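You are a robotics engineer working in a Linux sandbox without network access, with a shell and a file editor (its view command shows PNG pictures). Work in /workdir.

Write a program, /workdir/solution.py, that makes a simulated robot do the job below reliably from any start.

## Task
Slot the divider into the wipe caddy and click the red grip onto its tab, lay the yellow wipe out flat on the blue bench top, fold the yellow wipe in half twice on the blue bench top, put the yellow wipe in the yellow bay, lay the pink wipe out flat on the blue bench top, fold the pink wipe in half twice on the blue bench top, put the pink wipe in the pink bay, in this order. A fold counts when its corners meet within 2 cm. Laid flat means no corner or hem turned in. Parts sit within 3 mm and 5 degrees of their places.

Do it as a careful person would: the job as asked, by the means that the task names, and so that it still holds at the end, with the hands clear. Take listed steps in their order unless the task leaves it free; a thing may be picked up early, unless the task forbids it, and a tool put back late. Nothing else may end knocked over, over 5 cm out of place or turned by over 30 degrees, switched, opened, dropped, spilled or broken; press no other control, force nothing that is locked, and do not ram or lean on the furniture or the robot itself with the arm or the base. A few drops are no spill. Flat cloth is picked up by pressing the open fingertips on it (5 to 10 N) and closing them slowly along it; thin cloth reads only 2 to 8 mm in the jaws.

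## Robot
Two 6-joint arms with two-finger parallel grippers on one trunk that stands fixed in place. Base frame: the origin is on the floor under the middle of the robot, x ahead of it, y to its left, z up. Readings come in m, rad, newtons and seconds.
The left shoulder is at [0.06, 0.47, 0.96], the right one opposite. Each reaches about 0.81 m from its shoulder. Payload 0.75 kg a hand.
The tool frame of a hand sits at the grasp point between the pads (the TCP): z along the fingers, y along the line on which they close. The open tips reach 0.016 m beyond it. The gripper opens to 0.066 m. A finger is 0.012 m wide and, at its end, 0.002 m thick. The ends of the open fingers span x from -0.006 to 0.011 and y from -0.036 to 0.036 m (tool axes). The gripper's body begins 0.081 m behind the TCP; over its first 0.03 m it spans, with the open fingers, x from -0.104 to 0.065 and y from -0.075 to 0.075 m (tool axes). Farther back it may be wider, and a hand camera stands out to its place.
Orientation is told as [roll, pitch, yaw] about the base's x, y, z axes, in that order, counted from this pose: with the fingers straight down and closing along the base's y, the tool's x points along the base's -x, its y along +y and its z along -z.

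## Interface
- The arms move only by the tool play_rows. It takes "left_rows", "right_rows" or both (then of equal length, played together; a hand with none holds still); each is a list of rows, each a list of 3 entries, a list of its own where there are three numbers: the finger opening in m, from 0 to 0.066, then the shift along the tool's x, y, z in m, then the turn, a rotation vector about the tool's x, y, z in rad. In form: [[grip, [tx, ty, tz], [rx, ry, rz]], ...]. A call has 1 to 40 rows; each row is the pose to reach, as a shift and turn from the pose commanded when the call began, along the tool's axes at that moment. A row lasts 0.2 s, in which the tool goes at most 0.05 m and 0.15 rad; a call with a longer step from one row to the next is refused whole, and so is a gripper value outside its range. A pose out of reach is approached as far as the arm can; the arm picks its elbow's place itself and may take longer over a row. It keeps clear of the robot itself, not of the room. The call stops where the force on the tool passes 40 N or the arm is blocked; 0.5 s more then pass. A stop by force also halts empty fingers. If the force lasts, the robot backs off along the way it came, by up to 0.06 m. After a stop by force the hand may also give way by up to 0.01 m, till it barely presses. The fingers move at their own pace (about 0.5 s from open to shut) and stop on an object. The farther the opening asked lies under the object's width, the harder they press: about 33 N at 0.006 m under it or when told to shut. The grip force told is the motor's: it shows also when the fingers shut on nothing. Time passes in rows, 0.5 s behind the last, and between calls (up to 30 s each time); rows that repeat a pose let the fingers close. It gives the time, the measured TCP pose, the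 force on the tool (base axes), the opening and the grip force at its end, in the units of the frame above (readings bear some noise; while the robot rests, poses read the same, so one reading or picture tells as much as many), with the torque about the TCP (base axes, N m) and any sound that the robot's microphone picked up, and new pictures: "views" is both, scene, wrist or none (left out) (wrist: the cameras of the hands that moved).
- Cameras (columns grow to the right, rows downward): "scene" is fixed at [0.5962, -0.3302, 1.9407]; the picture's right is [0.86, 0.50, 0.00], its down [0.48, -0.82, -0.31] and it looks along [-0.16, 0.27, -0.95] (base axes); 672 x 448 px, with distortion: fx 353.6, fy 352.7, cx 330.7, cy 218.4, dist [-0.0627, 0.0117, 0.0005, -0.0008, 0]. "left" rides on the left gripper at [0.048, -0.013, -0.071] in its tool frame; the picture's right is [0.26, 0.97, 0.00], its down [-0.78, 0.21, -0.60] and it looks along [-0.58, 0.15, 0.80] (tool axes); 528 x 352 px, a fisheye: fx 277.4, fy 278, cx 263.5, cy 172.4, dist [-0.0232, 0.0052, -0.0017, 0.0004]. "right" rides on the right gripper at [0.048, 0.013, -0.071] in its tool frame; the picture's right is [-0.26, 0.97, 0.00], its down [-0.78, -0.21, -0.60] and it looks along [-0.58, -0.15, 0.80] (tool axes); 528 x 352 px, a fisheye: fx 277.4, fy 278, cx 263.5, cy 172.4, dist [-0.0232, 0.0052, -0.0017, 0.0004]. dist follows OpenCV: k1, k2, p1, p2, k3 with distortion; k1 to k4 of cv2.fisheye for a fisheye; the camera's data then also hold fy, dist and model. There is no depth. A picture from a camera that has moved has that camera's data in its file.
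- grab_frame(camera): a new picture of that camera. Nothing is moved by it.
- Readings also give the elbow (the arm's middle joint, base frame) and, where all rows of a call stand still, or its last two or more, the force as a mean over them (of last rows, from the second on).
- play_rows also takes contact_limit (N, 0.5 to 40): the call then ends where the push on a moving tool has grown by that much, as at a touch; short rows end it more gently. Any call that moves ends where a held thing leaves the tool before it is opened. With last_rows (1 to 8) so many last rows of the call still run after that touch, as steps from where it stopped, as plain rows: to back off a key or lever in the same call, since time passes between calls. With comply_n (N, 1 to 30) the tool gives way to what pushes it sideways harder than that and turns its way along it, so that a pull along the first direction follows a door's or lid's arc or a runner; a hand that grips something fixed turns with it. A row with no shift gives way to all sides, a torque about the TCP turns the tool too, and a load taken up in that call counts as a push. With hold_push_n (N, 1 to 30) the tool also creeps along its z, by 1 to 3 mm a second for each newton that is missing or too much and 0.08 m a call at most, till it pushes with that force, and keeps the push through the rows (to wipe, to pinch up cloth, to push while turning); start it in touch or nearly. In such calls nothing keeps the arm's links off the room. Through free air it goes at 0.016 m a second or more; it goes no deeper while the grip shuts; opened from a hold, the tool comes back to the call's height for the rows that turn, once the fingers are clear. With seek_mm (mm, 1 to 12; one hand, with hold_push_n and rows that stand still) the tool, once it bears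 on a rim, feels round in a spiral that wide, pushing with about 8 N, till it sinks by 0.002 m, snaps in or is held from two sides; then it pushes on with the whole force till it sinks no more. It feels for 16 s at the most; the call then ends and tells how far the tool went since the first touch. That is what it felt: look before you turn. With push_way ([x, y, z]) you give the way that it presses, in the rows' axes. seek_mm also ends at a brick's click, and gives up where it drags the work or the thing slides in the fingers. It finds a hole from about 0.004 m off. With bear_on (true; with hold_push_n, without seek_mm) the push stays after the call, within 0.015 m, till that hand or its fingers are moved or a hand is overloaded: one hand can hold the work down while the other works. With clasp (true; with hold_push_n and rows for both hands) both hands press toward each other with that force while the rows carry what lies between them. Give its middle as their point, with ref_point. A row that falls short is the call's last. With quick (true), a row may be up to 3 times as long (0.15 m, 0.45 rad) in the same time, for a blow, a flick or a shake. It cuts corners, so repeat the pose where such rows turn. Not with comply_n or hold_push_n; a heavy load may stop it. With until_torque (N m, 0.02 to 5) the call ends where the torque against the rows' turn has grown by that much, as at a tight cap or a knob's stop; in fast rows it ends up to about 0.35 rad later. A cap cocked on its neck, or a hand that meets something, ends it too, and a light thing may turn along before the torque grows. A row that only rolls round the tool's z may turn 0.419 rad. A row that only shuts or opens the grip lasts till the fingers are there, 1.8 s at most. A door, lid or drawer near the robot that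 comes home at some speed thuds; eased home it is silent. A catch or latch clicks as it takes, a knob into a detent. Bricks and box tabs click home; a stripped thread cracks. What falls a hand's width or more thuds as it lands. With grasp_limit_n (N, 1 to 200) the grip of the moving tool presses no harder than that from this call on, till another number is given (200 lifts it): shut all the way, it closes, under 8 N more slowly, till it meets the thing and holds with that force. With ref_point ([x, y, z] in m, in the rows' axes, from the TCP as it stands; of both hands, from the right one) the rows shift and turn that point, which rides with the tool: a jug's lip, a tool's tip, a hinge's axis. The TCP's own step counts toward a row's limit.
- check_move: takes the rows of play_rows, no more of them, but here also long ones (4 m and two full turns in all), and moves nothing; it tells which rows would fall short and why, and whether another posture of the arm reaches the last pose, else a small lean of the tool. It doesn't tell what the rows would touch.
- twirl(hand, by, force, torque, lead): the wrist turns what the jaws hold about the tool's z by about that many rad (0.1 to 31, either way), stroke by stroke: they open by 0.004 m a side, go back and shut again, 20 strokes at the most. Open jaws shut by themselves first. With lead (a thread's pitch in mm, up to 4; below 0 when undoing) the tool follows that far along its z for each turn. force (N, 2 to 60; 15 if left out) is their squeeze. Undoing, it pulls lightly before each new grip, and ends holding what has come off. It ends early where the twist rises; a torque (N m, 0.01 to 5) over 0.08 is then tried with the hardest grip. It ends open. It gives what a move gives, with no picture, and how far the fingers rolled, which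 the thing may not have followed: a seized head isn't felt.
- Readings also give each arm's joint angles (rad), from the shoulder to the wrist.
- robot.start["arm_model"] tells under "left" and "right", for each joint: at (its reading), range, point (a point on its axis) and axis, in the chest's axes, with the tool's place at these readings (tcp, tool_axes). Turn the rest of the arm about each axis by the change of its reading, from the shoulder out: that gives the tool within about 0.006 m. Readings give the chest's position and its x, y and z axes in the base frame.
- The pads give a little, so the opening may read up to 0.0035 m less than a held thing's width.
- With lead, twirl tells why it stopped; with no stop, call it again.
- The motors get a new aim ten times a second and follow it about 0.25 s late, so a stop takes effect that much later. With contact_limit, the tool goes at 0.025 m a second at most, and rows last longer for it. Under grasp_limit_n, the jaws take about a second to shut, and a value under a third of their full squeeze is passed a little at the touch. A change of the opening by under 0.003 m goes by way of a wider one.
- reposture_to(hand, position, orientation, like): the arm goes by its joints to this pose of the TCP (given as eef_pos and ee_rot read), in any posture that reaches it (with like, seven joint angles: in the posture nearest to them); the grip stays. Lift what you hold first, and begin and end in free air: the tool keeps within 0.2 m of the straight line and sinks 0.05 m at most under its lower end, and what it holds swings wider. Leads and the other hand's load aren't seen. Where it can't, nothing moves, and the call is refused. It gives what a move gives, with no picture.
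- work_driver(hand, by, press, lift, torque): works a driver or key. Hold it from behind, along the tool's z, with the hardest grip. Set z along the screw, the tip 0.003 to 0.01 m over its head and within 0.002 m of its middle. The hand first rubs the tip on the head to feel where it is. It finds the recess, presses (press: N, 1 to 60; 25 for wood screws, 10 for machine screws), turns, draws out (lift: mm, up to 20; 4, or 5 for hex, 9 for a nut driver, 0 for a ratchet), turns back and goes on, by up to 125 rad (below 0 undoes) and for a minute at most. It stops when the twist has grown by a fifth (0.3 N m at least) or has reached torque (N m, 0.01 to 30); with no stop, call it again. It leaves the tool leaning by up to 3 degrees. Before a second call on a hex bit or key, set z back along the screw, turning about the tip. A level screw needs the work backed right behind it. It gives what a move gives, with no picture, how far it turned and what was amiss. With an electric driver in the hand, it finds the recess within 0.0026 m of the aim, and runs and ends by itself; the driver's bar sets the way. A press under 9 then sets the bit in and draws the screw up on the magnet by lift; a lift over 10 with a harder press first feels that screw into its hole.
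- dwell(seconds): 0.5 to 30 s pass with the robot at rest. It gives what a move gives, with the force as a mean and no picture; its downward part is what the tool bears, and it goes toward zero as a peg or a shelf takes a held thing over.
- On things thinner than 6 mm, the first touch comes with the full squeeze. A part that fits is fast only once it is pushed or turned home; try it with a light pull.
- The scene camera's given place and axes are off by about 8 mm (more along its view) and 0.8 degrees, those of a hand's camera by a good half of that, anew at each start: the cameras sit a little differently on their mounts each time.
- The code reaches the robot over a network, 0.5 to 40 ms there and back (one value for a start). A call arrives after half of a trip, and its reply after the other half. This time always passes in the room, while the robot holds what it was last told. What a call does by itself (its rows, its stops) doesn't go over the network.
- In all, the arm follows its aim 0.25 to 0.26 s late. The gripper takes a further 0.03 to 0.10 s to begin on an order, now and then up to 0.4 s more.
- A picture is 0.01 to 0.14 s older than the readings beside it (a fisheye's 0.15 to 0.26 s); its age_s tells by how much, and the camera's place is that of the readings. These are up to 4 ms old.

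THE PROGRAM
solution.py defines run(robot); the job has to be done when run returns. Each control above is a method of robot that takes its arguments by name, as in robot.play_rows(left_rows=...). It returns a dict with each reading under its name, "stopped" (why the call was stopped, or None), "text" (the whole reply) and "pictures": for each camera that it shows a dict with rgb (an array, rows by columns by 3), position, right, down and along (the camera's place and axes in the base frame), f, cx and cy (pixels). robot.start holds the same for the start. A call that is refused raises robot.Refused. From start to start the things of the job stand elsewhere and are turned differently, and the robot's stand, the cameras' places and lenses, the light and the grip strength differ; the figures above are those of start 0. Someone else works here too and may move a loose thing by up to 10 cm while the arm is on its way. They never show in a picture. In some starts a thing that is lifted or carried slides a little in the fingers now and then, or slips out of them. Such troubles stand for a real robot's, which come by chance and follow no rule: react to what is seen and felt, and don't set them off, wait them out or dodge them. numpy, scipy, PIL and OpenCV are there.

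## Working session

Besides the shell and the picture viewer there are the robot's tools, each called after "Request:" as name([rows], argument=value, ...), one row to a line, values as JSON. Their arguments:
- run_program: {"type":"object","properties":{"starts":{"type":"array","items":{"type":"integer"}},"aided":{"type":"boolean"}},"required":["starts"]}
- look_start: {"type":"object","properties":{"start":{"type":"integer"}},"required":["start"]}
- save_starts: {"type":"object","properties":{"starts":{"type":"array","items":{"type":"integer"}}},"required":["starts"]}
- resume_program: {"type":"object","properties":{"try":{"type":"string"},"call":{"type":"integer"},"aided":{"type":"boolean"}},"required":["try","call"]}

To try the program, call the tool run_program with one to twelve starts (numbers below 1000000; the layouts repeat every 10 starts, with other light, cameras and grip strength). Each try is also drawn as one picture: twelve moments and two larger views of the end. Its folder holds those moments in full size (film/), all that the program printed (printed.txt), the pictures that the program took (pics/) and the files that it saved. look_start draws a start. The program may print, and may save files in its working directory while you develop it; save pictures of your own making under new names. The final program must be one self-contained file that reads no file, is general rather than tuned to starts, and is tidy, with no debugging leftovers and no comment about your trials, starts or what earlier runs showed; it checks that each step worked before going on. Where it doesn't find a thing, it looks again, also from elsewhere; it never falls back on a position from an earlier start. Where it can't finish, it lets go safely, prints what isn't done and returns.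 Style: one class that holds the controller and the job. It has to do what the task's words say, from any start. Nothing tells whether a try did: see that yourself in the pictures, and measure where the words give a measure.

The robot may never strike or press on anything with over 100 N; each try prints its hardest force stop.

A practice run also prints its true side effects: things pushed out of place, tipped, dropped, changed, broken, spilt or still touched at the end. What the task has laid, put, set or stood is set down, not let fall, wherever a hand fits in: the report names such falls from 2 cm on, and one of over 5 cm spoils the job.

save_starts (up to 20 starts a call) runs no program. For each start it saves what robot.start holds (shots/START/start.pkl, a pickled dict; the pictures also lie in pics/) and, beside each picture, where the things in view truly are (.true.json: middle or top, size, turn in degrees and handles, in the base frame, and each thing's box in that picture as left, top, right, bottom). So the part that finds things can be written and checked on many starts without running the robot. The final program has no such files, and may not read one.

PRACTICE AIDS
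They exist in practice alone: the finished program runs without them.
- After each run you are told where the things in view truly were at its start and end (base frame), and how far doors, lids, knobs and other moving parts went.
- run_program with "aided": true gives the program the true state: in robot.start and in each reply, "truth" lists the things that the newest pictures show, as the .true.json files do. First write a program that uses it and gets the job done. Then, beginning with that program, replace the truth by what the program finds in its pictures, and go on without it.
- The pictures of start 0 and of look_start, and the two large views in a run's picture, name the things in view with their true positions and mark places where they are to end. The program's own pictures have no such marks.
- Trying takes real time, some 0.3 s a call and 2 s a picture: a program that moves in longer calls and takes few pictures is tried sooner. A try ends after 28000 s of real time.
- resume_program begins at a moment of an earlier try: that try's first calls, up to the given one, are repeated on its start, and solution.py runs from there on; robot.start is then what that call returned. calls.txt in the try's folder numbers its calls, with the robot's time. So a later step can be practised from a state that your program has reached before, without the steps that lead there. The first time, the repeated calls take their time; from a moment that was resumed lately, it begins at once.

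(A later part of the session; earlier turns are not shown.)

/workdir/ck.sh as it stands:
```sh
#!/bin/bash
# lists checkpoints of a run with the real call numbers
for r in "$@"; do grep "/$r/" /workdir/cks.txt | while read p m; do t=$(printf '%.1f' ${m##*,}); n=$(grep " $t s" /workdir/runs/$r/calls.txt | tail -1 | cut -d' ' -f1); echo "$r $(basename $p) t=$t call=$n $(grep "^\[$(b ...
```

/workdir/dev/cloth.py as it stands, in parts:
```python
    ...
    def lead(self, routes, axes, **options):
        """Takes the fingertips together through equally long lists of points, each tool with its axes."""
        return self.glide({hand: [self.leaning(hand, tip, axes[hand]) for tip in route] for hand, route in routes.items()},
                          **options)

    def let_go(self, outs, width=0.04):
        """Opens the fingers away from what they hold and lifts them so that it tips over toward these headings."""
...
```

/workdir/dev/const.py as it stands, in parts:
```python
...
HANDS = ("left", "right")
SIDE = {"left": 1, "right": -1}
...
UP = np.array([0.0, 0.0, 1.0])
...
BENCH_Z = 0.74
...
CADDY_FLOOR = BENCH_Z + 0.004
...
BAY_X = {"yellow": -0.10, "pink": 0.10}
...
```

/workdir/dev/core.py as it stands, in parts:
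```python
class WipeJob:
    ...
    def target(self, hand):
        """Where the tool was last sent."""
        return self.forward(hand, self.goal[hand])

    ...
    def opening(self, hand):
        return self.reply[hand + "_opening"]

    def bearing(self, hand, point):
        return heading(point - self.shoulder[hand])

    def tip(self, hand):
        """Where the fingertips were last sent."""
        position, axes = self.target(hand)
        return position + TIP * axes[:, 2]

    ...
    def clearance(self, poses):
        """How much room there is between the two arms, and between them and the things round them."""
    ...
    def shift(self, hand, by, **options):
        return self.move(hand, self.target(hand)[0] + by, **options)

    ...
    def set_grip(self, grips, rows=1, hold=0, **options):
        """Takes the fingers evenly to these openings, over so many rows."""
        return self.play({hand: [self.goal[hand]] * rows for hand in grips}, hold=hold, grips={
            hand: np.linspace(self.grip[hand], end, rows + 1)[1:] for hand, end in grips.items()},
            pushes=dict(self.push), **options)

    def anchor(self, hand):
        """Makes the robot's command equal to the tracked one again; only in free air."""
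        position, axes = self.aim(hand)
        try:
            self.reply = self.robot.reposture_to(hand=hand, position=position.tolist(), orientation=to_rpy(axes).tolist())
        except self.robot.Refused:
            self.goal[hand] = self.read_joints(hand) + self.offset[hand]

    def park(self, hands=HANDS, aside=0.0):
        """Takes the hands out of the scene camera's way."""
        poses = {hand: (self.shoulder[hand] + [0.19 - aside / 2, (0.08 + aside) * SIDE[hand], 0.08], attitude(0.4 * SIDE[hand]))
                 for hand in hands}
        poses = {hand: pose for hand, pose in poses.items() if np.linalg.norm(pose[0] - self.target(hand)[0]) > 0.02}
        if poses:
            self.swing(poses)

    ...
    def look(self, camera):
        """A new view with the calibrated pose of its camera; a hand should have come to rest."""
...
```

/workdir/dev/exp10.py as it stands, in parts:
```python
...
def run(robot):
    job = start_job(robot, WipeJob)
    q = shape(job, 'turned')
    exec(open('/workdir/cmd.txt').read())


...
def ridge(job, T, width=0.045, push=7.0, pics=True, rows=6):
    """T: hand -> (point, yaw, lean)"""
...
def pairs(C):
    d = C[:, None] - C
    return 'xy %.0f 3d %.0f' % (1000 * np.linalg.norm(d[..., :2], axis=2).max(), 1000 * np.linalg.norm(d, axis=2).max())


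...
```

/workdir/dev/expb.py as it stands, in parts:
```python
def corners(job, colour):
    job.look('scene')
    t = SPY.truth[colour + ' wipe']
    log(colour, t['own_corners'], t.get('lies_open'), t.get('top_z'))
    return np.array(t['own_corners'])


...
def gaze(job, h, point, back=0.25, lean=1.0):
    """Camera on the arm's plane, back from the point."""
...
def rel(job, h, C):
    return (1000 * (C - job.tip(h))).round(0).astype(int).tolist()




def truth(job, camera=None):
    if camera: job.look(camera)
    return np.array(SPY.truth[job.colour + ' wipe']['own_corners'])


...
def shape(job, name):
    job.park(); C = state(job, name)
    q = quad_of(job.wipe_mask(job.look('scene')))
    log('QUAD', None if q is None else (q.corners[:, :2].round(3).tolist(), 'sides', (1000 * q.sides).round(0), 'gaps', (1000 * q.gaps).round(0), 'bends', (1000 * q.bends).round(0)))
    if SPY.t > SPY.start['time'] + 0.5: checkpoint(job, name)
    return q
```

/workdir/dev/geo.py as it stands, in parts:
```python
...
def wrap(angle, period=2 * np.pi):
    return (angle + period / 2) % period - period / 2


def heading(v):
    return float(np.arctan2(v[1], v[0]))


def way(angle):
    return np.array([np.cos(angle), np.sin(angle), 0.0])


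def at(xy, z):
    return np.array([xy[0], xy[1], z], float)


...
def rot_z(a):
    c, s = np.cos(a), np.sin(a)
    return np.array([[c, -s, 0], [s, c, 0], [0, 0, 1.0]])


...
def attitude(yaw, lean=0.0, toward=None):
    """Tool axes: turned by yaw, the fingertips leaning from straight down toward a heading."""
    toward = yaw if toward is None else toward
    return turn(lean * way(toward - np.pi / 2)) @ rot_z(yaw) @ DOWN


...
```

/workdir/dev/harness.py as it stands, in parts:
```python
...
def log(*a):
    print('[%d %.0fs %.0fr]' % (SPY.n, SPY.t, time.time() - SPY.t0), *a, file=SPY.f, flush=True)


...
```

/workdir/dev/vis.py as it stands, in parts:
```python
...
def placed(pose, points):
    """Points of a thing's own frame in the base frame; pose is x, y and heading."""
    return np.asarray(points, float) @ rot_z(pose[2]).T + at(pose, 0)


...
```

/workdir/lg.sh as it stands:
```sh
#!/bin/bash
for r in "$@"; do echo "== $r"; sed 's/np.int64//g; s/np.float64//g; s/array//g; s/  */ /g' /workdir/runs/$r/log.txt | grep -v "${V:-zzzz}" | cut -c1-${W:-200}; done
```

```bash
cd /workdir/dev; cat vis.py shape.py
```

```text
# ---------------------------------------------------------------- pictures

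def make_view(picture):
    """A picture with its camera pose and its colours, balanced on the blue of the bench."""
    rgb = cv2.GaussianBlur(picture["rgb"].astype(np.float32), (0, 0), 0.6) + 4.0
    u, v = np.log(rgb[..., 0] / rgb[..., 1]), np.log(rgb[..., 2] / rgb[..., 1])
    light = rgb.max(2)
    bench = (v - u > 0.3) & (v - u < 0.95) & (u < -0.08) & (v > 0.1) & (light > 80)
    if bench.sum() > 1500:
        u -= np.clip(np.median(u[bench]) + 0.29, -0.12, 0.12)
        v -= np.clip(np.median(v[bench]) - 0.25, -0.12, 0.12)
    place, axes = camera_of(picture)
    lit = light > 45
    return SimpleNamespace(
        lens=picture, place=place, axes=axes, rgb=rgb, light=light, u=u, v=v,
        blue=lit & (v - u > 0.3) & (u < -0.1) & (v > 0.08),
        yellow=lit & (v < -0.3) & (u > -0.15) & (u < 0.45),
        pink=lit & (u > 0.2) & (v > -0.06) & (v > 0.5 * u - 0.36),
        red=lit & (u > 0.6) & (v < 0.5 * u - 0.36))


def project(view, points):
    return to_pixels(view.lens, (np.asarray(points, float) - view.place) @ view.axes)


def rays(view, pixels):
    return to_rays(view.lens, pixels) @ view.axes.T


def on_plane(view, pixels, z):
    """Where the rays of these pixels meet the level z."""
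    d = rays(view, pixels)
    return view.place + d * ((z - view.place[2]) / np.minimum(d[..., 2], -1e-3))[..., None]


def sample(image, pixels):
    pixels = np.asarray(pixels, np.float32)
    flat = pixels.reshape(-1, 2)
    values = ndimage.map_coordinates(np.asarray(image, np.float32), [flat[:, 1], flat[:, 0]], order=1)
    return values.reshape(pixels.shape[:-1])


def in_frame(view, pixels, margin=4):
    rows, columns = view.light.shape
    u, v = pixels[..., 0], pixels[..., 1]
    return (u > margin) & (u < columns - 1 - margin) & (v > margin) & (v < rows - 1 - margin)


def rectangle(centre, length, width, yaw=0.0):
    """Corners, counter-clockwise, of a level rectangle."""
    signs = np.array([[-1, -1, 0], [1, -1, 0], [1, 1, 0], [-1, 1, 0]])
    return np.asarray(centre, float) + (signs * [length / 2, width / 2, 0]) @ rot_z(yaw).T


def outline(corners, spacing):
    """Points along a polygon, with the direction of the side and the way out at each."""
    points, alongs, outs = [], [], []
    middle = np.mean(corners, 0)
    for a, b in zip(corners, np.roll(corners, -1, 0)):
        count = max(3, int(np.linalg.norm(b - a) / spacing))
        along = unit(b - a)
        out = (a - middle) - along * ((a - middle) @ along)
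        points += [a + (b - a) * t for t in (np.arange(count) + 1) / (count + 1)]
        alongs += [along] * count
        outs += [unit(out)] * count
    return np.array(points), np.array(alongs), np.array(outs)


def find_edges(view, field, inner, outer, points, alongs, outs, reach):
    """Looks across a modelled edge for the place where field falls from inner to outer pixels.

    Gives the indices of the points for which one was found, and its pixel for each."""
    pixels = project(view, points)
    tangent = project(view, points + 0.001 * alongs) - pixels
    normal = tangent[:, ::-1] * [1, -1] / (np.linalg.norm(tangent, axis=1, keepdims=True) + 1e-9)
    normal *= np.sign(np.sum(normal * (project(view, points + 0.001 * outs) - pixels), 1))[:, None]
    steps = np.arange(-reach - 3, reach + 3.1, 0.5)
    line = pixels[:, None] + steps[None, :, None] * normal[:, None]
    values = sample(field, line)
    fall = values[:, 4:-8] - values[:, 8:-4]
    fits = (sample(inner, line[:, :-12]) > 0.5) & (sample(outer, line[:, 12:]) > 0.5) & in_frame(view, line[:, 6:-6])
    best = np.argmax(np.where(fits, fall, -1) * (1 - 0.4 * np.abs(steps[6:-6]) / reach), 1)
    found = np.flatnonzero(fits[np.arange(len(best)), best] & (best > 0) & (best < fall.shape[1] - 1)
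                           & ((points - view.place) @ view.axes[:, 2] > 0))
    left, mid, right = (fall[found, best[found] + k] for k in (-1, 0, 1))
    shift = np.clip((right - left) / (2 * np.maximum(2 * mid - left - right, 1e-6)), -2, 2)
    return found, pixels[found] + (steps[6:-6][best[found]] + 0.5 * shift)[:, None] * normal[found]


def line_misfit(view, place, seen, points, alongs):
    """How many pixels the rays that were seen pass beside their modelled lines."""
    normals = np.cross(points - place, alongs)
    return view.lens["f"] * np.sum(seen * normals, 1) / np.linalg.norm(normals, axis=1)


def map_points(cells, z=BENCH_Z):
    """Base points of map cells (row, column)."""
    xy = MAP_CORNER + np.asarray(cells, float) * CELL
    return np.concatenate([xy, np.full(xy.shape[:-1] + (1,), z)], -1)


def map_cells(points):
    return (np.asarray(points, float)[..., :2] - MAP_CORNER) / CELL


def map_at(image, points):
    return sample(image, map_cells(points)[..., ::-1])


def to_map(view, image, z=BENCH_Z):
    """An image of the view as it lies on the level z, seen from straight above."""
    pixels = project(view, map_points(np.moveaxis(np.indices(MAP_SHAPE), 0, -1), z)).astype(np.float32)
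    drawn = cv2.remap(np.asarray(image, np.float32), pixels, None, cv2.INTER_LINEAR)
    return drawn > 0.5 if image.dtype == bool else drawn


def map_polygon(corners):
    mask = np.zeros(MAP_SHAPE, np.uint8)
    cv2.fillPoly(mask, [np.int32(np.round(map_cells(corners)[:, ::-1]))], 1)
    return mask > 0


def blobs(mask, least):
    """The connected parts of a mask that have at least so many cells, the largest first."""
    _, labels, stats, _ = cv2.connectedComponentsWithStats(np.uint8(mask))
    sizes = stats[1:, cv2.CC_STAT_AREA]
    return [labels == k + 1 for k in np.argsort(-sizes) if sizes[k] >= least]


def disc(radius):
    return cv2.getStructuringElement(cv2.MORPH_ELLIPSE, (2 * radius + 1, 2 * radius + 1))


def grown(mask, radius):
    return cv2.dilate(np.uint8(mask), disc(radius)) > 0


def shrunk(mask, radius):
    return cv2.erode(np.uint8(mask), disc(radius)) > 0


def box_of(points):
    """Middle, length, width and heading of the smallest level rectangle round the points."""
    middle, (a, b), angle = cv2.minAreaRect(np.float32(points[:, :2] * 1000))
    yaw = np.radians(angle) + (0 if a >= b else np.pi / 2)
    return at(np.array(middle) / 1000, points[:, 2].mean()), max(a, b) / 1000, min(a, b) / 1000, wrap(yaw, np.pi)


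def pale_of(view, least=100):
    return (view.light > least) & ~view.blue & ~view.yellow & ~view.pink & ~view.red


# ---------------------------------------------------------------- the bench and the caddy

def find_caddy(view):
    """The caddy's x, y and heading from its two labels, or None."""
    pale = to_map(view, pale_of(view), CADDY_FLOOR)
    labels = {}
    for colour in LABEL_X:
        labels[colour] = []
        for blob in blobs(shrunk(grown(to_map(view, getattr(view, colour), CADDY_FLOOR), 4), 4), 700):
            middle, length, width, _ = box_of(map_points(np.argwhere(blob)))
            if abs(length - LABEL_SIZE[1]) < 0.02 and abs(width - LABEL_SIZE[0]) < 0.015 \
                    and pale[grown(blob, 6) & ~grown(blob, 3)].mean() > 0.7:
                labels[colour].append(middle)
    for yellow in labels["yellow"]:
        for pink in labels["pink"]:
            if abs(np.linalg.norm(pink - yellow) - (LABEL_X["pink"] - LABEL_X["yellow"])) < 0.015:
                return np.r_[(yellow - LABEL_X["yellow"] * unit(pink - yellow))[:2], heading(pink - yellow)]
    return None


def best_rectangle(score, size, yaws, pivot):
    """The x, y and heading of the rectangle of that size with the best mean score on the map, and that mean."""
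    cells = tuple(int(round(side / CELL)) for side in size[::-1])
    best = None
    for yaw in yaws:
        warp = cv2.getRotationMatrix2D(tuple(pivot[::-1]), -np.degrees(yaw), 1.0)
        turned = cv2.warpAffine(np.float32(score), warp, score.shape[::-1])
        _, top, _, where = cv2.minMaxLoc(cv2.boxFilter(turned, -1, cells, borderType=cv2.BORDER_CONSTANT))
        if best is None or top > best[1]:
            best = np.r_[map_points((cv2.invertAffineTransform(warp) @ [*where, 1])[::-1])[:2], yaw], top
    return best


def find_bench(view):
    """The bench top's x, y and heading: the rectangle that covers the blue best."""
    blue = to_map(view, view.blue)
    score = np.where(blue, 1.0, -0.3) * to_map(view, np.ones_like(view.blue))
    return best_rectangle(score, BENCH_SIZE, np.radians(np.arange(-20, 21)), np.argwhere(blobs(blue, 1)[0]).mean(0))[0]


def find_trays(view, bench, caddy):
    """The x, y and heading of each wash tray that is in view, by its shade."""
    z = (BENCH_Z + TRAY_RIM) / 2
    free = map_polygon(outline_of(bench, BENCH_SIZE)) & ~map_polygon(outline_of(caddy, np.add(CADDY_SIZE, 0.04)))
    blue = to_map(view, view.blue, z) | ~free
    cloth = to_map(view, view.yellow | view.pink, z)
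    trays = {}
    for shade, mask in (("white", pale_of(view)), ("black", view.light < 0.5 * np.median(view.light[view.blue]))):
        mask = grown(shrunk(to_map(view, mask, z) & free & ~grown(cloth, 2), 2), 2)
        found = blobs(mask, 800)
        if found:
            score = np.where(mask, 1.0, -1.0 * (blue & ~cloth))
            pose, cover = best_rectangle(score, np.add(TRAY_SIZE, 0.006), np.radians(np.arange(-90, 90, 2)),
                                         np.argwhere(found[0]).mean(0))
            if cover > 0.15:
                trays[shade] = pose
    return trays


def outside(pose, size, points):
    """How far points lie outside the outline of a thing."""
    own = (np.asarray(points, float) - at(pose, 0)) @ rot_z(pose[2])
    return np.linalg.norm(np.maximum(np.abs(own[..., :2]) - np.divide(size, 2), 0), axis=-1)


def apart(pose, other):
    """How far the ends of a thing of the caddy's size lie apart in two poses."""
    return np.linalg.norm((pose - other)[:2]) + CADDY_SIZE[0] / 2 * abs(wrap(pose[2] - other[2]))


def outline_of(pose, size):
    return rectangle(at(pose, BENCH_Z), size[0], size[1], pose[2])


def placed(pose, points):
    """Points of a thing's own frame in the base frame; pose is x, y and heading."""
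    return np.asarray(points, float) @ rot_z(pose[2]).T + at(pose, 0)


def furniture_edges(view, caddy, bench, reach, bench_too=True):
    """Edges of the labels, the caddy's rim and the bench in a view.

    Gives the rays (camera axes), their model lines (own frames) and which belong to the caddy."""
    r, g, b = np.moveaxis(view.rgb, 2, 0)
    pale = pale_of(view)
    groups = [(g - b, view.yellow, pale, True, rectangle([LABEL_X["yellow"], 0, CADDY_FLOOR], *LABEL_SIZE), 0.007),
              (r - g, view.pink, pale, True, rectangle([LABEL_X["pink"], 0, CADDY_FLOOR], *LABEL_SIZE), 0.007),
              (r - b, pale, view.blue, True, rectangle([0, 0, CADDY_RIM], *CADDY_SIZE), 0.012),
              (b - r, view.blue, pale_of(view, 70), False, rectangle([0, 0, BENCH_Z], *BENCH_SIZE), 0.02)]
    parts = []
    for k, (field, inner, outer, on_caddy, corners, spacing) in enumerate(groups if bench_too else groups[:3]):
        pose = caddy if on_caddy else bench
        own, own_alongs, own_outs = outline(corners, spacing)
        points, alongs, outs = placed(pose, own), own_alongs @ rot_z(pose[2]).T, own_outs @ rot_z(pose[2]).T
        found, pixels = find_edges(view, field, inner, outer, points, alongs, outs, reach)
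        skyline = (np.sum((points - view.place) * outs, 1)[found] > 0.01) | (k < 2)
        found, pixels = found[skyline], pixels[skyline]
        parts.append((to_rays(view.lens, pixels), own[found], own_alongs[found], np.full(len(found), on_caddy)))
    return [np.concatenate(part) for part in zip(*parts)]


def furniture_misfit(view, place, axes, caddy, bench, edges):
    seen, own, own_alongs, on_caddy = edges
    points = np.where(on_caddy[:, None], placed(caddy, own), placed(bench, own))
    alongs = np.where(on_caddy[:, None], own_alongs @ rot_z(caddy[2]).T, own_alongs @ rot_z(bench[2]).T)
    return line_misfit(view, place, seen @ axes.T, points, alongs)


def best_turn(view, caddy, bench):
    """The small turn of a camera under which the bench and the labels show their colours best."""
    probes = []
    for mask, pose, corners, step in (
            (view.yellow, caddy, rectangle([LABEL_X["yellow"], 0, CADDY_FLOOR], *LABEL_SIZE), 0.006),
            (view.pink, caddy, rectangle([LABEL_X["pink"], 0, CADDY_FLOOR], *LABEL_SIZE), 0.006),
            (view.blue, bench, rectangle([0, 0, BENCH_Z], *BENCH_SIZE), 0.025)):
        points, _, outs = outline(corners, 2 * step)
        soft = cv2.GaussianBlur(np.float32(mask), (0, 0), 2)
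        probes += [(soft, placed(pose, points + side * step * outs) - view.place, -side) for side in (-1, 1)]

    def score(vector):
        axes = view.axes @ turn(vector)
        return sum(sign * sample(soft, to_pixels(view.lens, points @ axes)).sum() for soft, points, sign in probes)

    best = np.zeros(3)
    for step, count in ((0.025, 4), (0.01, 2)):
        steps = np.arange(-count, count + 1) * step
        best = max((best + [a, b, c] for a in steps for b in steps for c in steps), key=score)
    return turn(best)


def finger_edges(view, mount, reach):
    """Edges of the fully open fingers: the rays (camera axes) and their model lines (tool axes)."""
    lines = []
    for side in (-1, 1):
        for a, b, out in FINGER_EDGES * [1, side, 1]:
            for t in np.linspace(0.12, 0.88, 8):
                lines.append((a + (b - a) * t + [0, side * OPEN / 2, 0], unit(b - a), unit(out)))
    points, alongs, outs = np.moveaxis(np.array(lines), 1, 0)
    in_hand = SimpleNamespace(lens=view.lens, light=view.light, place=mount[0], axes=mount[1])
    found, pixels = find_edges(in_hand, -view.light, view.light < 85, view.light > 95, points, alongs, outs, reach)
    return to_rays(view.lens, pixels), points[found], alongs[found]


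# ---------------------------------------------------------------- the shape of a wipe

def border_of(mask):
    """Evenly spaced points, counter-clockwise, round the largest part of a map mask."""
    cells = max(cv2.findContours(np.uint8(mask), cv2.RETR_EXTERNAL, cv2.CHAIN_APPROX_NONE)[0], key=len)[:, 0, ::-1]
    points = ndimage.gaussian_filter1d(map_points(np.vstack([cells, cells[:1]])), 1.0, axis=0, mode="wrap")
    run = np.r_[0, np.cumsum(np.linalg.norm(np.diff(points, axis=0), axis=1))]
    points = between(points, np.interp(np.arange(0, run[-1], CELL), run, np.arange(len(run))))
    return points if np.cross(points, np.roll(points, -1, 0))[:, 2].sum() > 0 else points[::-1]


def tips_of(mask, arm=14):
    """The pointed places of an outline, counter-clockwise: each with its point, way out and angle."""
    border = border_of(mask)
    back, ahead = (np.roll(border, side * arm, 0) - np.roll(border, side * 3, 0) for side in (1, -1))
    angles = np.arctan2(np.cross(ahead, back)[:, 2], np.sum(ahead * back, 1)) % (2 * np.pi)
    chords = np.linalg.norm(np.roll(border, arm, 0) - np.roll(border, -arm, 0), axis=1) + (angles > np.pi)
    return [SimpleNamespace(point=border[k], index=k, angle=angles[k], out=heading(-unit(back[k]) - unit(ahead[k])))
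            for k in np.flatnonzero((chords == ndimage.minimum_filter1d(chords, arm + 1, mode="wrap")) & (angles < 2.5))]


def quad_of(mask):
    """The four-sided figure that fits an outline best, or None.

    Its corners run counter-clockwise from the near right one. gaps tells how far the outline
    stays from each corner, and bends how far it strays from the side that begins there."""
    border = border_of(mask)
    middle, length, width, yaw = box_of(border)
    corners = rectangle(middle, length, width, yaw)
    corners = np.roll(corners, -np.argmin(corners[:, 0] + corners[:, 1]), 0)
    for _ in range(3):
        sides = np.roll(corners, -1, 0) - corners
        lengths = np.linalg.norm(sides, axis=1)
        along = np.einsum("nkc,kc->nk", border[:, None] - corners, sides) / lengths
        off = np.abs(np.cross(border[:, None] - corners, sides)[..., 2]) / lengths
        owned = (np.argmin(off, 1)[:, None] == np.arange(4)) & (along > 0.028) & (along < lengths - 0.028)
        if owned.sum(0).min() < 15:
            return None
        lines = [cv2.fitLine(np.float32(border[own, :2]), cv2.DIST_L1, 0, 1e-4, 1e-3)[:, 0] for own in owned.T]
        lines = np.array([[dy, -dx, dx * y - dy * x] for dx, dy, x, y in lines], float)
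        meets = np.cross(np.roll(lines, 1, 0), lines)
        if np.abs(meets[:, 2]).min() < 0.5:
            return None
        corners = np.c_[meets[:, :2] / meets[:, 2:], border[:4, 2]]
    return SimpleNamespace(corners=corners, sides=np.linalg.norm(np.roll(corners, -1, 0) - corners, axis=1),
                           gaps=np.linalg.norm(border[:, None] - corners, axis=2).min(0), bends=np.where(owned, off, 0).max(0),
                           outs=[heading(unit(corners[k] - corners[k - 1]) + unit(corners[k] - corners[k - 3])) for k in range(4)])
```

Request:
resume_program(try="045_start7", call=241, aided=true)

```text
start 7: the program ran to its end; ended at 402 s after 25 calls; force stops 0; side effects: none; picture: runs/047_start7/film.png
truly, at the start (base frame, m): divider middle [0.628, -0.429, 0.779], turned 9.0 degrees; red grip middle [0.444, -0.522, 0.751], turned 74.0 degrees; yellow wipe middle [0.341, 0.409, 0.764], its own corners [[0.316, 0.518, 0.745], [0.33, 0.421, 0.745], [0.439, 0.32, 0.774], [0.283, 0.446, 0.745]], 21% lying open; blue bench top top [0.51, 0.05, 0.74], turned -90.0 degrees; yellow bay top [0.355, -0.25, 0.744], turned -90.0 degrees; pink wipe middle [0.558, 0.413, 0.764], its own corners [[0.588, 0.489, 0.741], [0.534, 0.406, 0.741], [0.537, 0.286, 0.741], [0.667, 0.435, 0.759]], 24% lying open; pink bay top [0.555, -0.25, 0.744], turned -90.0 degrees; white wash tray middle [0.35, 0.426, 0.752], turned -85.0 degrees; black wash tray middle [0.67, 0.303, 0.752], turned -83.0 degrees
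truly, at the end (base frame, m): divider middle [0.628, -0.429, 0.779], turned 9.0 degrees; red grip middle [0.444, -0.522, 0.751], turned 74.0 degrees; yellow wipe middle [0.356, -0.26, 0.754], its own corners [[0.398, -0.219, 0.745], [0.409, -0.211, 0.745], [0.428, -0.191, 0.746], [0.404, -0.184, 0.748]], 25% lying open; blue bench top top [0.51, 0.05, 0.74], turned -90.0 degrees; yellow bay top [0.357, -0.252, 0.744], turned -91.0 degrees; pink wipe middle [0.558, 0.413, 0.764], its own corners [[0.588, 0.489, 0.741], [0.534, 0.406, 0.741], [0.537, 0.286, 0.741], [0.667, 0.435, 0.759]], 24% lying open; pink bay top [0.557, -0.255, 0.744], turned -91.0 degrees; white wash tray middle [0.35, 0.426, 0.752], turned -85.0 degrees
```

```bash
cd /workdir; ./sh.sh; cat sh.sh; cat dev/harness.py dev/multi.py
```

```text
== 047_start7
[247 359s 2r] before xy 24 3d 26
[251 369s 11r] down right [-1.2 5. 5.7] lean 0.30
[252 372s 20r] shut 0.0099 [0.2 6.9 6.8]
[255 374s 31r] hang 0.0068 [[12, 39, -92], [14, 54, -84], [25, 60, -86], [16, 70, -50]] xy 31 3d 52
[263 393s 97r] set 0.0073 [[41, 34, -2], [50, 41, -2], [72, 63, 2], [44, 73, 6]] xy 42 3d 43
[265 396s 111r] open 0.0592 [[44, 35, -2], [54, 43, -2], [74, 64, -2], [48, 71, 0]] xy 42 3d 42
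[267 398s 117r] free [[43, 35, -72], [54, 43, -72], [73, 63, -71], [49, 70, -69]] xy 41 3d 41
[270 402s 122r] CHECKPOINT stowed
#!/bin/bash
cd /workdir; R=$(ls runs | tail -1); V="${V:-STATE\|QUAD\|resumed}" ./lg.sh $R


# ================================================================ development harness
import os, pickle, time, json
np.set_printoptions(precision=4, suppress=True, linewidth=220)


class Spy:
    def __init__(self, robot):
        self._r, self.start, self.Refused, self.n, self.truth, self.t = robot, robot.start, robot.Refused, 0, {}, 0
        self.f = open('log.txt', 'w'); self.job = None; self.t0 = time.time()
        self.note(robot.start)

    def note(self, reply):
        for t in reply.get('truth') or []:
            self.truth[t['name']] = t
        self.t = reply.get('time', self.t)

    def __getattr__(self, name):
        def call(**kw):
            try:
                reply = getattr(self._r, name)(**kw)
            except self.Refused as e:
                log('REFUSED', name, e); raise
            self.n += 1
            self.note(reply)
            open('texts.txt', 'a').write('## %d %s\n%s\n' % (self.n, name, reply['text']))
            if reply.get('stopped'):
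                log('STOP', reply['stopped'])
            extra = [l for l in reply['text'].split('\n') if not l.startswith(('time', 'left_', 'right_', 'left joints', 'right joints', 'chest', 'taken', 'stopped', 'stops so'))]
            if extra: log('TEXT', extra)
            return reply
        return call


def log(*a):
    print('[%d %.0fs %.0fr]' % (SPY.n, SPY.t, time.time() - SPY.t0), *a, file=SPY.f, flush=True)


def mark_of(reply):
    return ','.join('%.4f' % v for v in [*reply['left_eef_pos'], *reply['right_eef_pos'], reply['time']])


def checkpoint(job, name):
    state = {k: v for k, v in job.__dict__.items() if k not in ('robot', 'reply') and not callable(v)}
    pickle.dump((SPY.n, state), open('ck_%d.pkl' % SPY.n, 'wb'))
    open('/workdir/cks.txt', 'a').write('%s/ck_%d.pkl %s\n' % (os.getcwd(), SPY.n, mark_of(job.reply)))
    log('CHECKPOINT', name)


def keep(name, thing):
    os.makedirs('dbg', exist_ok=True)
    pickle.dump(thing, open('dbg/%03d_%s.pkl' % (SPY.n, name), 'wb'))


def start_job(robot, cls):
    global SPY
    SPY = Spy(robot)
    if 'arm_model' in robot.start and robot.start['time'] < 0.01:
        job = cls(SPY)
    else:
        job = cls.__new__(cls)
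        words = open('/workdir/resume.txt').read().split()
        mine = np.array(mark_of(robot.start).split(','), float)
        known = [l.split() for l in open('/workdir/cks.txt')]
        known = [(np.abs((np.array(m.split(','), float) - mine) * ([1] * 6 + [0.01])).max(), p) for p, m in known]
        if known and min(known)[0] < 0.002: words = [min(known)[1]]
        log('resumed', words, min(known, default=None))
        n, state = pickle.load(open(words[0], 'rb'))
        job.__dict__.update(state); job.robot, job.reply = SPY, robot.start; SPY.n = n
        job.__dict__.setdefault('trays', {}); job.__dict__.setdefault('snapped', False)
        if len(words) > 1:
            SPY.n = int(words[1])
            for h in HANDS:
                job.goal[h], job.lag[h], job.push[h] = job.read_joints(h) + job.offset[h], SAG.copy(), 0.0
                job.grip[h] = job.opening(h) if job.opening(h) > 0.009 else 0.0
                job.anchor(h)
    look = job.look
    def logged_look(camera):
        view = look(camera)
        keep(camera, dict(lens=view.lens, place=view.place, axes=view.axes, truth=dict(SPY.truth), caddy=job.caddy, bench=job.bench,
                          pose={h: job.pose(h) for h in HANDS}, opening={h: job.opening(h) for h in HANDS}))
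        return view
    job.look = logged_look
    play = job.play
    def logged_play(paths, *a, **k):
        r = play(paths, *a, **k)
        with open('plays.pkl', 'ab') as f:
            for h in paths:
                pickle.dump((SPY.n, h, job.read_joints(h), job.goal[h] - job.offset[h] - job.lag[h], job.goal[h] - job.offset[h], job.reply[h + '_wrist_force'], job.reply[h + '_moment'], k.get('hold', 0), r), f)
        return r
    job.play = logged_play
    return job
import sys; sys.path.insert(0,'/workdir/dev')
from show import *
# multi.py cols scale cam first[-last] runs... ; rows = runs
cols,scale,cam=int(sys.argv[1]),float(sys.argv[2]),sys.argv[3]
a,b=(sys.argv[4].split('-')+['99999'])[:2]
ims=[]
for run in sys.argv[5:]:
    for f in sorted(glob.glob('/workdir/runs/%s/dbg/*.pkl'%run),key=lambda f:int(f.split('/')[-1].split('_')[0])):
        n,c=f.split('/')[-1][:-4].split('_',1)
        if c not in cam.split(',') or not int(a)<=int(n)<=int(b): continue
        v=D(f); im=bgr(v).copy()
        if os.environ.get('T'):
            for col in os.environ['T'].split(','):
                t=v.d['truth'].get(col+' wipe')
                for k,p in enumerate(t['own_corners']): cv2.circle(im,tuple(np.int32(project(v,np.array(p))).tolist()),6,[(0,0,255),(0,255,0),(255,0,0),(255,255,255)][k],1)
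        if os.environ.get('C'):
            x0,x1,y0,y1=map(int,os.environ['C'].split(',')); im=im[y0:y1,x0:x1].copy()
        if os.environ.get('F'): im=im[::-1,::-1].copy()
        text(im,run.split('start')[1]+':'+n); ims.append(im)
mont(ims,cols,'/workdir/v/m.png',scale)
```

```bash
cd /workdir; T=yellow python3 dev/multi.py 3 0.9 right,left,scene 240 047_start7
```

```text
(no output)
```

View /workdir/v/m.png

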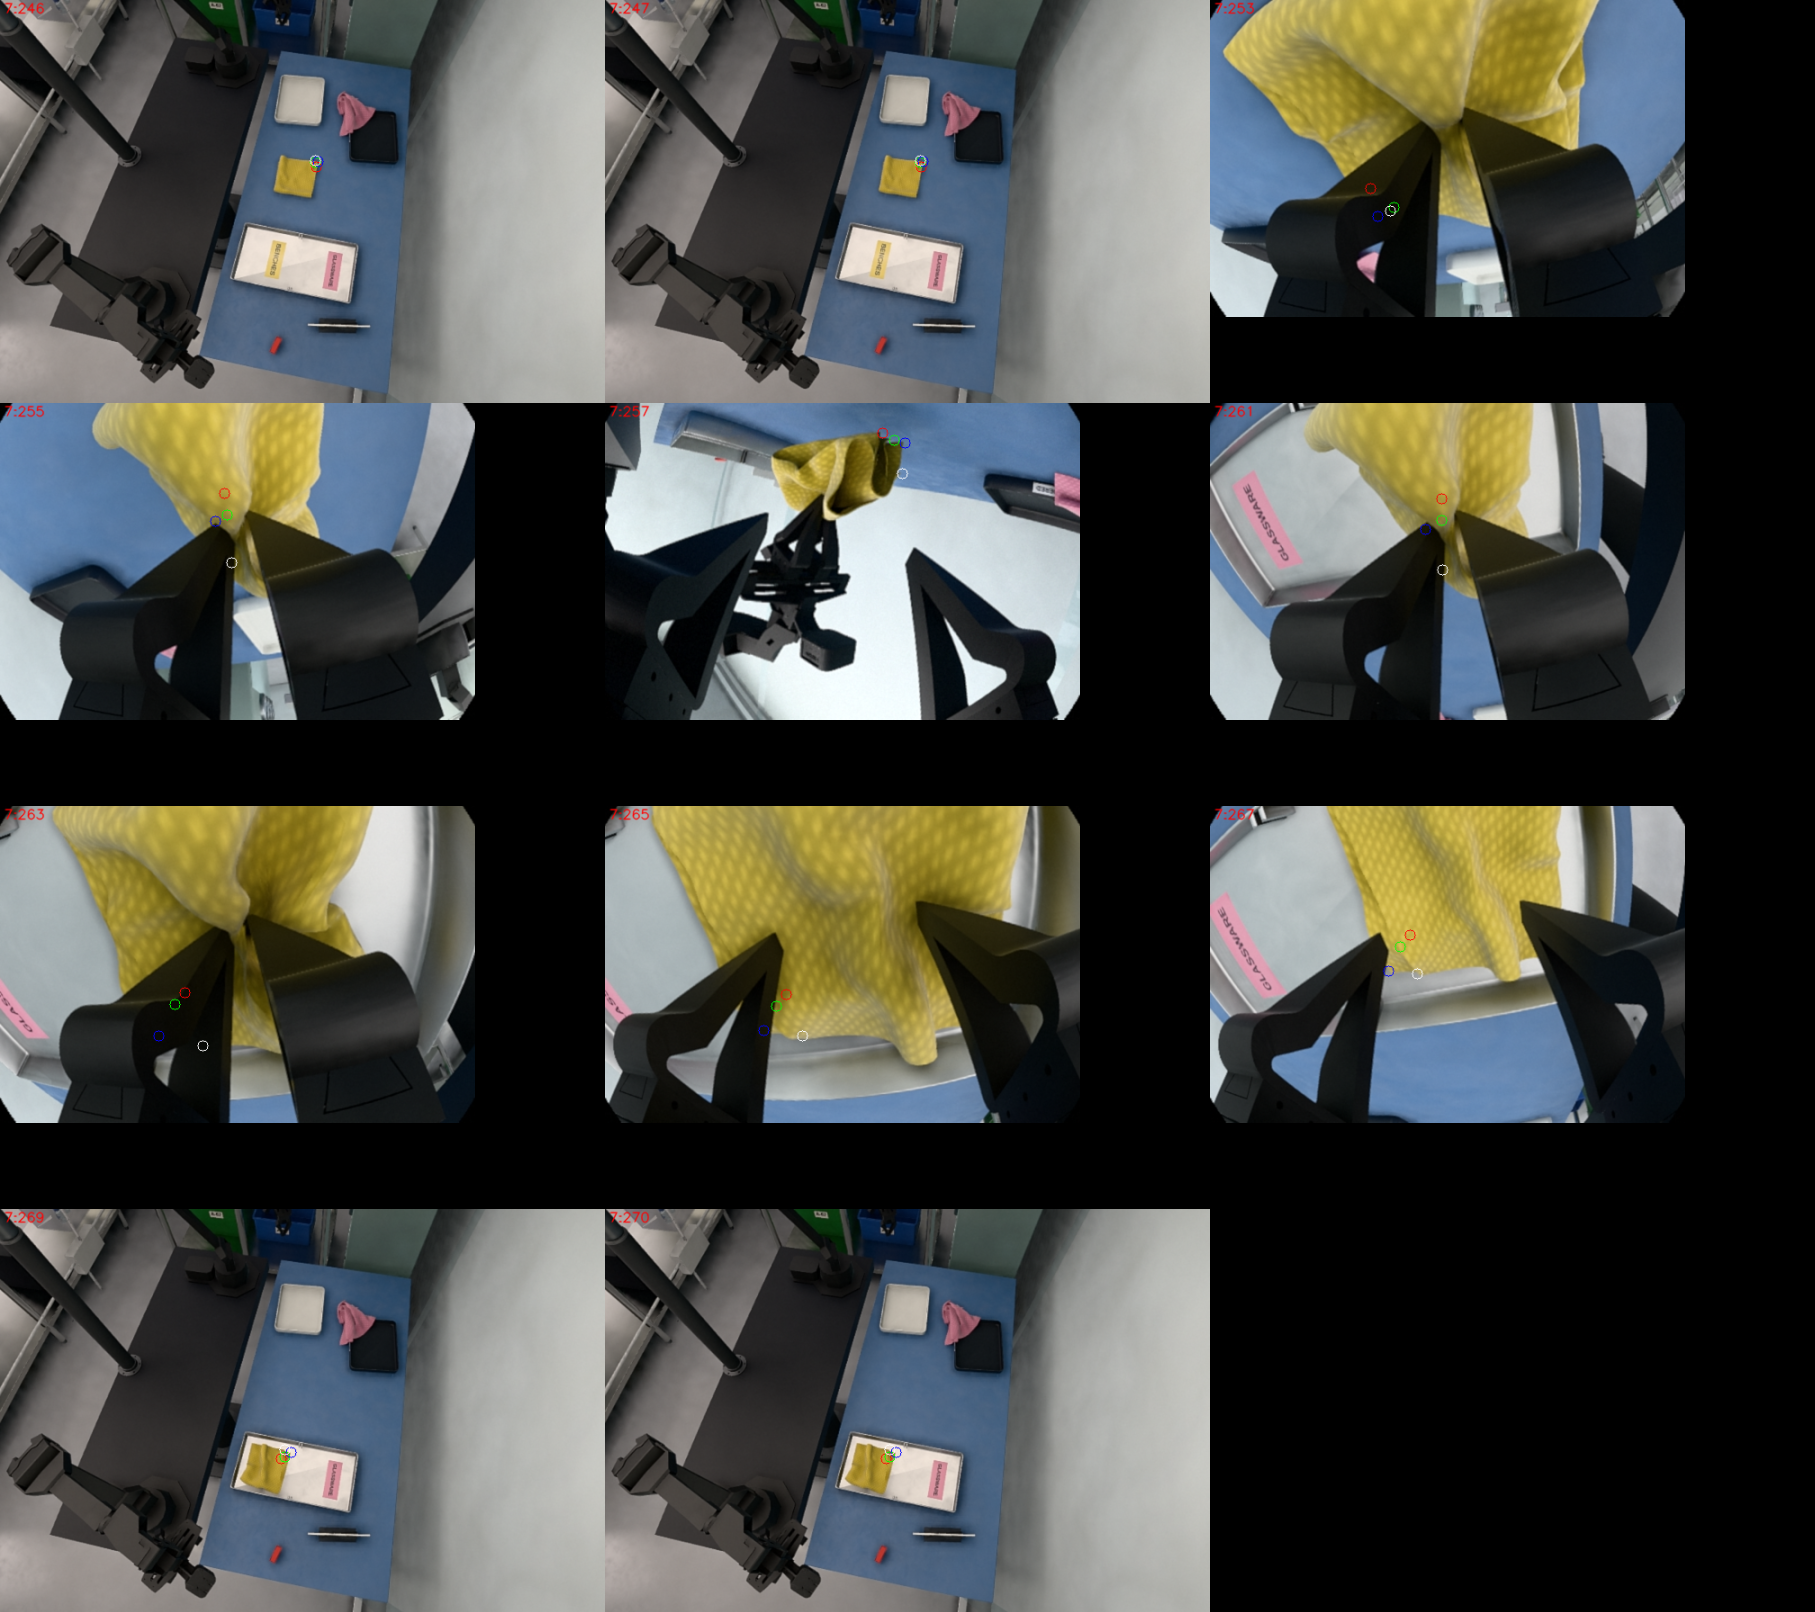

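```bash
cd /workdir; cat > dev/exp11.py <<'EOF'


RUN = ((0.0, 0.15), (0.04, 0.105), (0.10, 0.10), (0.19, 0.04), (0.22, 0.008))


def tow1(job, q, aside=0.085, end_x=0.31, width=0.064, push=7.0, run=RUN, sign=-1):
    c = q.corners.mean(0); along = heading(q.corners[2:].mean(0) - q.corners[:2].mean(0))
    C = truth(job); log('centre err', (1000 * (c - C.mean(0))).round(1))
    T = {h: (c + SIDE[h] * aside * way(along), along + np.pi * (h == 'left'), 0.3) for h in HANDS}
    axes = ridge(job, T, width=width, push=push)
    log('room', job.clearance({h: job.target(h) for h in HANDS}))
    d = sign * way(0.0)
    P = at([end_x, job.bench[1] + 0.0], BENCH_Z) - run[-1][0] * d
    axes = {h: rot_z(np.pi / 2 - along) @ axes[h] for h in HANDS}
    side = {h: SIDE[h] * aside * way(np.pi / 2) for h in HANDS}
    job.lead({h: [job.tip(h) + 0.18 * UP, P + side[h] + 0.18 * UP] for h in HANDS}, axes, speed=0.1, hold=3)
    for h in HANDS: log('hang', job.opening(h), rel(job, h, truth(job, h)))
    job.lead({h: [P + side[h] + a * d + z * UP for a, z in run] for h in HANDS}, axes, speed=0.1, hold=1)
    log('laid', rel(job, 'left', truth(job)))
    job.let_go(dict.fromkeys(HANDS, heading(d)))
    for h in HANDS: job.anchor(h); job.look(h)
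    return shape(job, 'strip')


def tow2(job, q, h='left', end=(0.38, 0.14), sign=1, width=0.064, push=7.0, run=RUN, off=0.0):
    c = q.corners.mean(0) + [off, 0, 0]; along = heading(q.corners[2:].mean(0) - q.corners[:2].mean(0))
    C = truth(job); log('centre err', (1000 * (c - C.mean(0))).round(1))
    axes = ridge(job, {h: (c, along - np.pi / 2, 0.0)}, width=width, push=push)
    d = sign * way(np.pi / 2)
    axes = {h: rot_z(np.pi / 2 - along) @ axes[h]}
    P = at(end, BENCH_Z) - run[-1][0] * d
    job.lead({h: [at(c, BENCH_Z + 0.18), P + 0.18 * UP]}, axes, speed=0.1, hold=3)
    log('hang', job.opening(h), rel(job, h, truth(job, h)))
    job.lead({h: [P + a * d + z * UP for a, z in run]}, axes, speed=0.1, hold=1)
    log('laid', rel(job, h, truth(job)))
    job.let_go({h: heading(d)}); job.anchor(h); job.look(h)
    q = shape(job, 'pack'); log(pairs(truth(job)))
    return q


def stow2(job, q, inset=0.05, width=0.05, push=7.0, spread=3.0, across=False):
    h = 'right'; C = truth(job)
    k = np.argmin(np.linalg.norm(q.corners - C.mean(0), axis=1)); out = q.outs[k]
    log('before', pairs(C), 'out', out)
    p = q.corners[k] - inset * way(out)
    b = job.bearing(h, p); yaw = b + wrap(out + np.pi / 2 * (not across) - b, np.pi)
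    axes = ridge(job, {h: (p, yaw, 0.0)}, width=width, push=push)
    job.lead({h: [at(p - 0.05 * way(out), BENCH_Z + 0.10), at(p - 0.08 * way(out), BENCH_Z + 0.23)]}, axes, speed=0.1, hold=2)
    C = truth(job, h); log('hang', job.opening(h), rel(job, h, C), pairs(C))
    gaze(job, 'left', job.tip(h) - 0.08 * UP, 0.27, 1.1); job.park(['left'])
    new = job.caddy[2] + np.pi / 4 + np.round((out - job.caddy[2] - np.pi / 4) / (np.pi / 2)) * np.pi / 2
    axes = {h: attitude(yaw + new - out)}
    bay = placed(job.caddy, [BAY_X[job.colour], 0, CADDY_FLOOR]); end = 0.1025 - inset
    job.lead({h: [bay + a * way(new) + z * UP for a, z in ((-0.11, 0.225), (-0.11, 0.16))]}, axes, speed=0.1, hold=1); job.look(h)
    job.lead({h: [bay + a * way(new) + z * UP for a, z in ((-0.06, 0.135), (0.0, 0.10), (end - 0.01, 0.045), (end, 0.02))]}, axes, speed=0.08, hold=1); job.look(h)
    job.lead({h: [bay + end * way(new) + 0.003 * UP]}, axes, speed=0.06, pushes={h: spread}, hold=1)
    C = truth(job, h); log('set', job.opening(h), rel(job, h, C), pairs(C))
    job.set_grip({h: width}, rows=4, hold=1)
    C = truth(job); log('open', job.opening(h), rel(job, h, C), pairs(C))
    job.shift(h, 0.07 * UP, hold=2)
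    C = truth(job, h); log('free', rel(job, h, C), pairs(C))
    return shape(job, 'stowed')
EOF
./build.sh core.py cloth.py parts.py harness.py expb.py expp.py exp10.py exp11.py
cat > cmd.txt <<'EOF'
q = tow1(job, q)
q = tow2(job, q)
stow2(job, q)
EOF
./ck.sh 025_start7; cat lg.sh
```

```text
#!/bin/bash
for r in "$@"; do echo "== $r"; sed 's/np.int64//g; s/np.float64//g; s/array//g; s/  */ /g' /workdir/runs/$r/log.txt | grep -v "${V:-zzzz}" | cut -c1-${W:-200}; done
```

Request:
resume_program(try="025_start7", call=186, aided=true)

```text
start 7: the program ran to its end; ended at 417 s after 65 calls; force stops 0; side effects: none; picture: runs/048_start7/film.png
truly, at the start (base frame, m): divider middle [0.628, -0.429, 0.779], turned 9.0 degrees; red grip middle [0.444, -0.522, 0.751], turned 74.0 degrees; yellow wipe middle [0.341, 0.409, 0.764], its own corners [[0.316, 0.518, 0.745], [0.33, 0.421, 0.745], [0.439, 0.32, 0.774], [0.283, 0.446, 0.745]], 21% lying open; blue bench top top [0.51, 0.05, 0.74], turned -90.0 degrees; yellow bay top [0.355, -0.25, 0.744], turned -90.0 degrees; pink wipe middle [0.558, 0.413, 0.764], its own corners [[0.588, 0.489, 0.741], [0.534, 0.406, 0.741], [0.537, 0.286, 0.741], [0.667, 0.435, 0.759]], 24% lying open; pink bay top [0.555, -0.25, 0.744], turned -90.0 degrees; white wash tray middle [0.35, 0.426, 0.752], turned -85.0 degrees; black wash tray middle [0.67, 0.303, 0.752], turned -83.0 degrees
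truly, at the end (base frame, m): divider middle [0.628, -0.429, 0.779], turned 9.0 degrees; red grip middle [0.444, -0.522, 0.751], turned 74.0 degrees; yellow wipe middle [0.356, -0.221, 0.757], its own corners [[0.393, -0.312, 0.75], [0.426, -0.296, 0.745], [0.415, -0.104, 0.741], [0.383, -0.31, 0.745]], 30% lying open; blue bench top top [0.51, 0.05, 0.74], turned -90.0 degrees; yellow bay top [0.357, -0.252, 0.744], turned -91.0 degrees; pink wipe middle [0.558, 0.413, 0.764], its own corners [[0.588, 0.489, 0.741], [0.534, 0.406, 0.741], [0.537, 0.286, 0.741], [0.667, 0.435, 0.759]], 24% lying open; pink bay top [0.557, -0.255, 0.744], turned -91.0 degrees; white wash tray middle [0.35, 0.426, 0.752], turned -85.0 degrees
```

```bash
cd /workdir; V=resumed ./sh.sh; T=yellow python3 dev/multi.py 4 0.7 right,left,scene 186 $(ls runs | tail -1)
```

```text
== 048_start7
[187 289s 1r] STATE turned [[0.28, -0.127, 0.741], [0.565, -0.125, 0.741], [0.573, 0.155, 0.746], [0.283, 0.158, 0.755]] open 1.0 top 0.755 sides [0.285 0.285 0.28 0.29 ]
[188 289s 1r] QUAD ([[0.274, -0.132], [0.566, -0.131], [0.564, 0.16], [0.274, 0.16]], 'sides', ([292., 291., 290., 293.]), 'gaps', ([9., 9., 6., 5.]), 'bends', ([3., 2., 2., 2.]))
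[188 289s 1r] centre err [-5.6 -1.2 -5.7]
[193 299s 10r] down left [ 0.6 -2.2 1.7] lean 0.30
[193 299s 10r] down right [1. 4.9 3.4] lean 0.30
[194 312s 34r] shut 0.0087 [ 1.8 -4.2 1.6]
[195 312s 35r] shut 0.0026 [1.3 6.1 3. ]
[196 312s 36r] room 0.013520264225167465
[198 316s 46r] hang 0.0082 [[-7, -224, -118], [20, -187, -132], [27, 46, -134], [-7, 37, -124]]
[199 316s 47r] hang 0.0024 [[-8, -54, -118], [19, -17, -132], [25, 216, -134], [-8, 207, -124]]
[200 321s 57r] laid [[93, -234, 1], [119, -202, -7], [142, 40, -5], [123, 37, -7]]
[202 322s 61r] opened [[101, -241, 0], [134, -216, -7], [163, 39, -5], [144, 37, -7]]
[203 322s 62r] opened [[101, -71, 0], [134, -46, -7], [163, 209, -5], [144, 207, -7]]
[210 332s 73r] STATE strip [[0.389, -0.11, 0.749], [0.418, -0.088, 0.741], [0.453, 0.171, 0.743], [0.434, 0.168, 0.741]] open 0.51 top 0.767 sides [0.282 0.037 0.261 0.019]
[211 332s 74r] QUAD ([[0.268, -0.1], [0.415, -0.114], [0.446, 0.176], [0.297, 0.19]], 'sides', ([148., 292., 150., 291.]), 'gaps', ([15., 23., 6., 5.]), 'bends', ([9., 3., 2., 6.]))
[211 332s 74r] CHECKPOINT strip
[211 332s 74r] centre err [-66.9 2.5 -3.5]
[215 341s 82r] down left [-2.5 0.4 -0.7] lean 0.00
[216 349s 107r] shut 0.0037 [-2. -1.1 -0.7]
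[219 353s 125r] hang 0.0036 [[66, -9, -129], [72, -8, -113], [61, 21, -127], [68, -1, -131]]
[220 358s 142r] laid [[51, -135, 0], [72, -116, -7], [69, -116, -7], [55, -128, -6]]
[222 359s 147r] opened [[52, -153, 0], [74, -134, -7], [70, -136, -7], [55, -149, -6]]
[227 367s 156r] STATE pack [[0.432, 0.007, 0.748], [0.454, 0.025, 0.741], [0.45, 0.023, 0.741], [0.435, 0.011, 0.742]] open 0.28 top 0.779 sides [0.008 0.029 0.004 0.019]
[228 367s 157r] QUAD ([[0.315, 0.011], [0.455, 0.005], [0.457, 0.168], [0.302, 0.168]], 'sides', ([140., 164., 155., 157.]), 'gaps', ([14., 20., 6., 14.]), 'bends', ([3., 2., 4., 3.]))
[228 367s 157r] CHECKPOINT pack
[228 367s 157r] xy 28 3d 29
[228 367s 157r] before xy 28 3d 29 out -0.8156299470372432
[232 376s 173r] down right [-3.2 4. 5.1] lean 0.20
[233 384s 198r] shut 0.0071 [-2.9 5.7 5. ]
[236 387s 215r] hang 0.0046 [[11, -10, -22], [25, 2, -14], [94, -43, -207], [14, -4, -22]] xy 89 3d 210
[245 408s 318r] set 0.0046 [[12, -12, -1], [27, -2, -2], [23, 189, -6], [15, -8, -2]] xy 201 3d 201
[246 412s 329r] open 0.0502 [[-4, -17, 5], [26, -2, -2], [24, 187, -6], [-6, -15, 0]] xy 206 3d 206
[248 413s 333r] free [[2, -21, -67], [35, -5, -72], [24, 187, -76], [-8, -19, -72]] xy 209 3d 209
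[250 417s 336r] STATE stowed [[0.393, -0.312, 0.75], [0.426, -0.296, 0.745], [0.415, -0.104, 0.741], [0.383, -0.31, 0.745]] open 0.3 top 0.792 sides [0.011 0.037 0.192 0.209]
[251 417s 337r] QUAD None
[251 417s 337r] CHECKPOINT stowed
```

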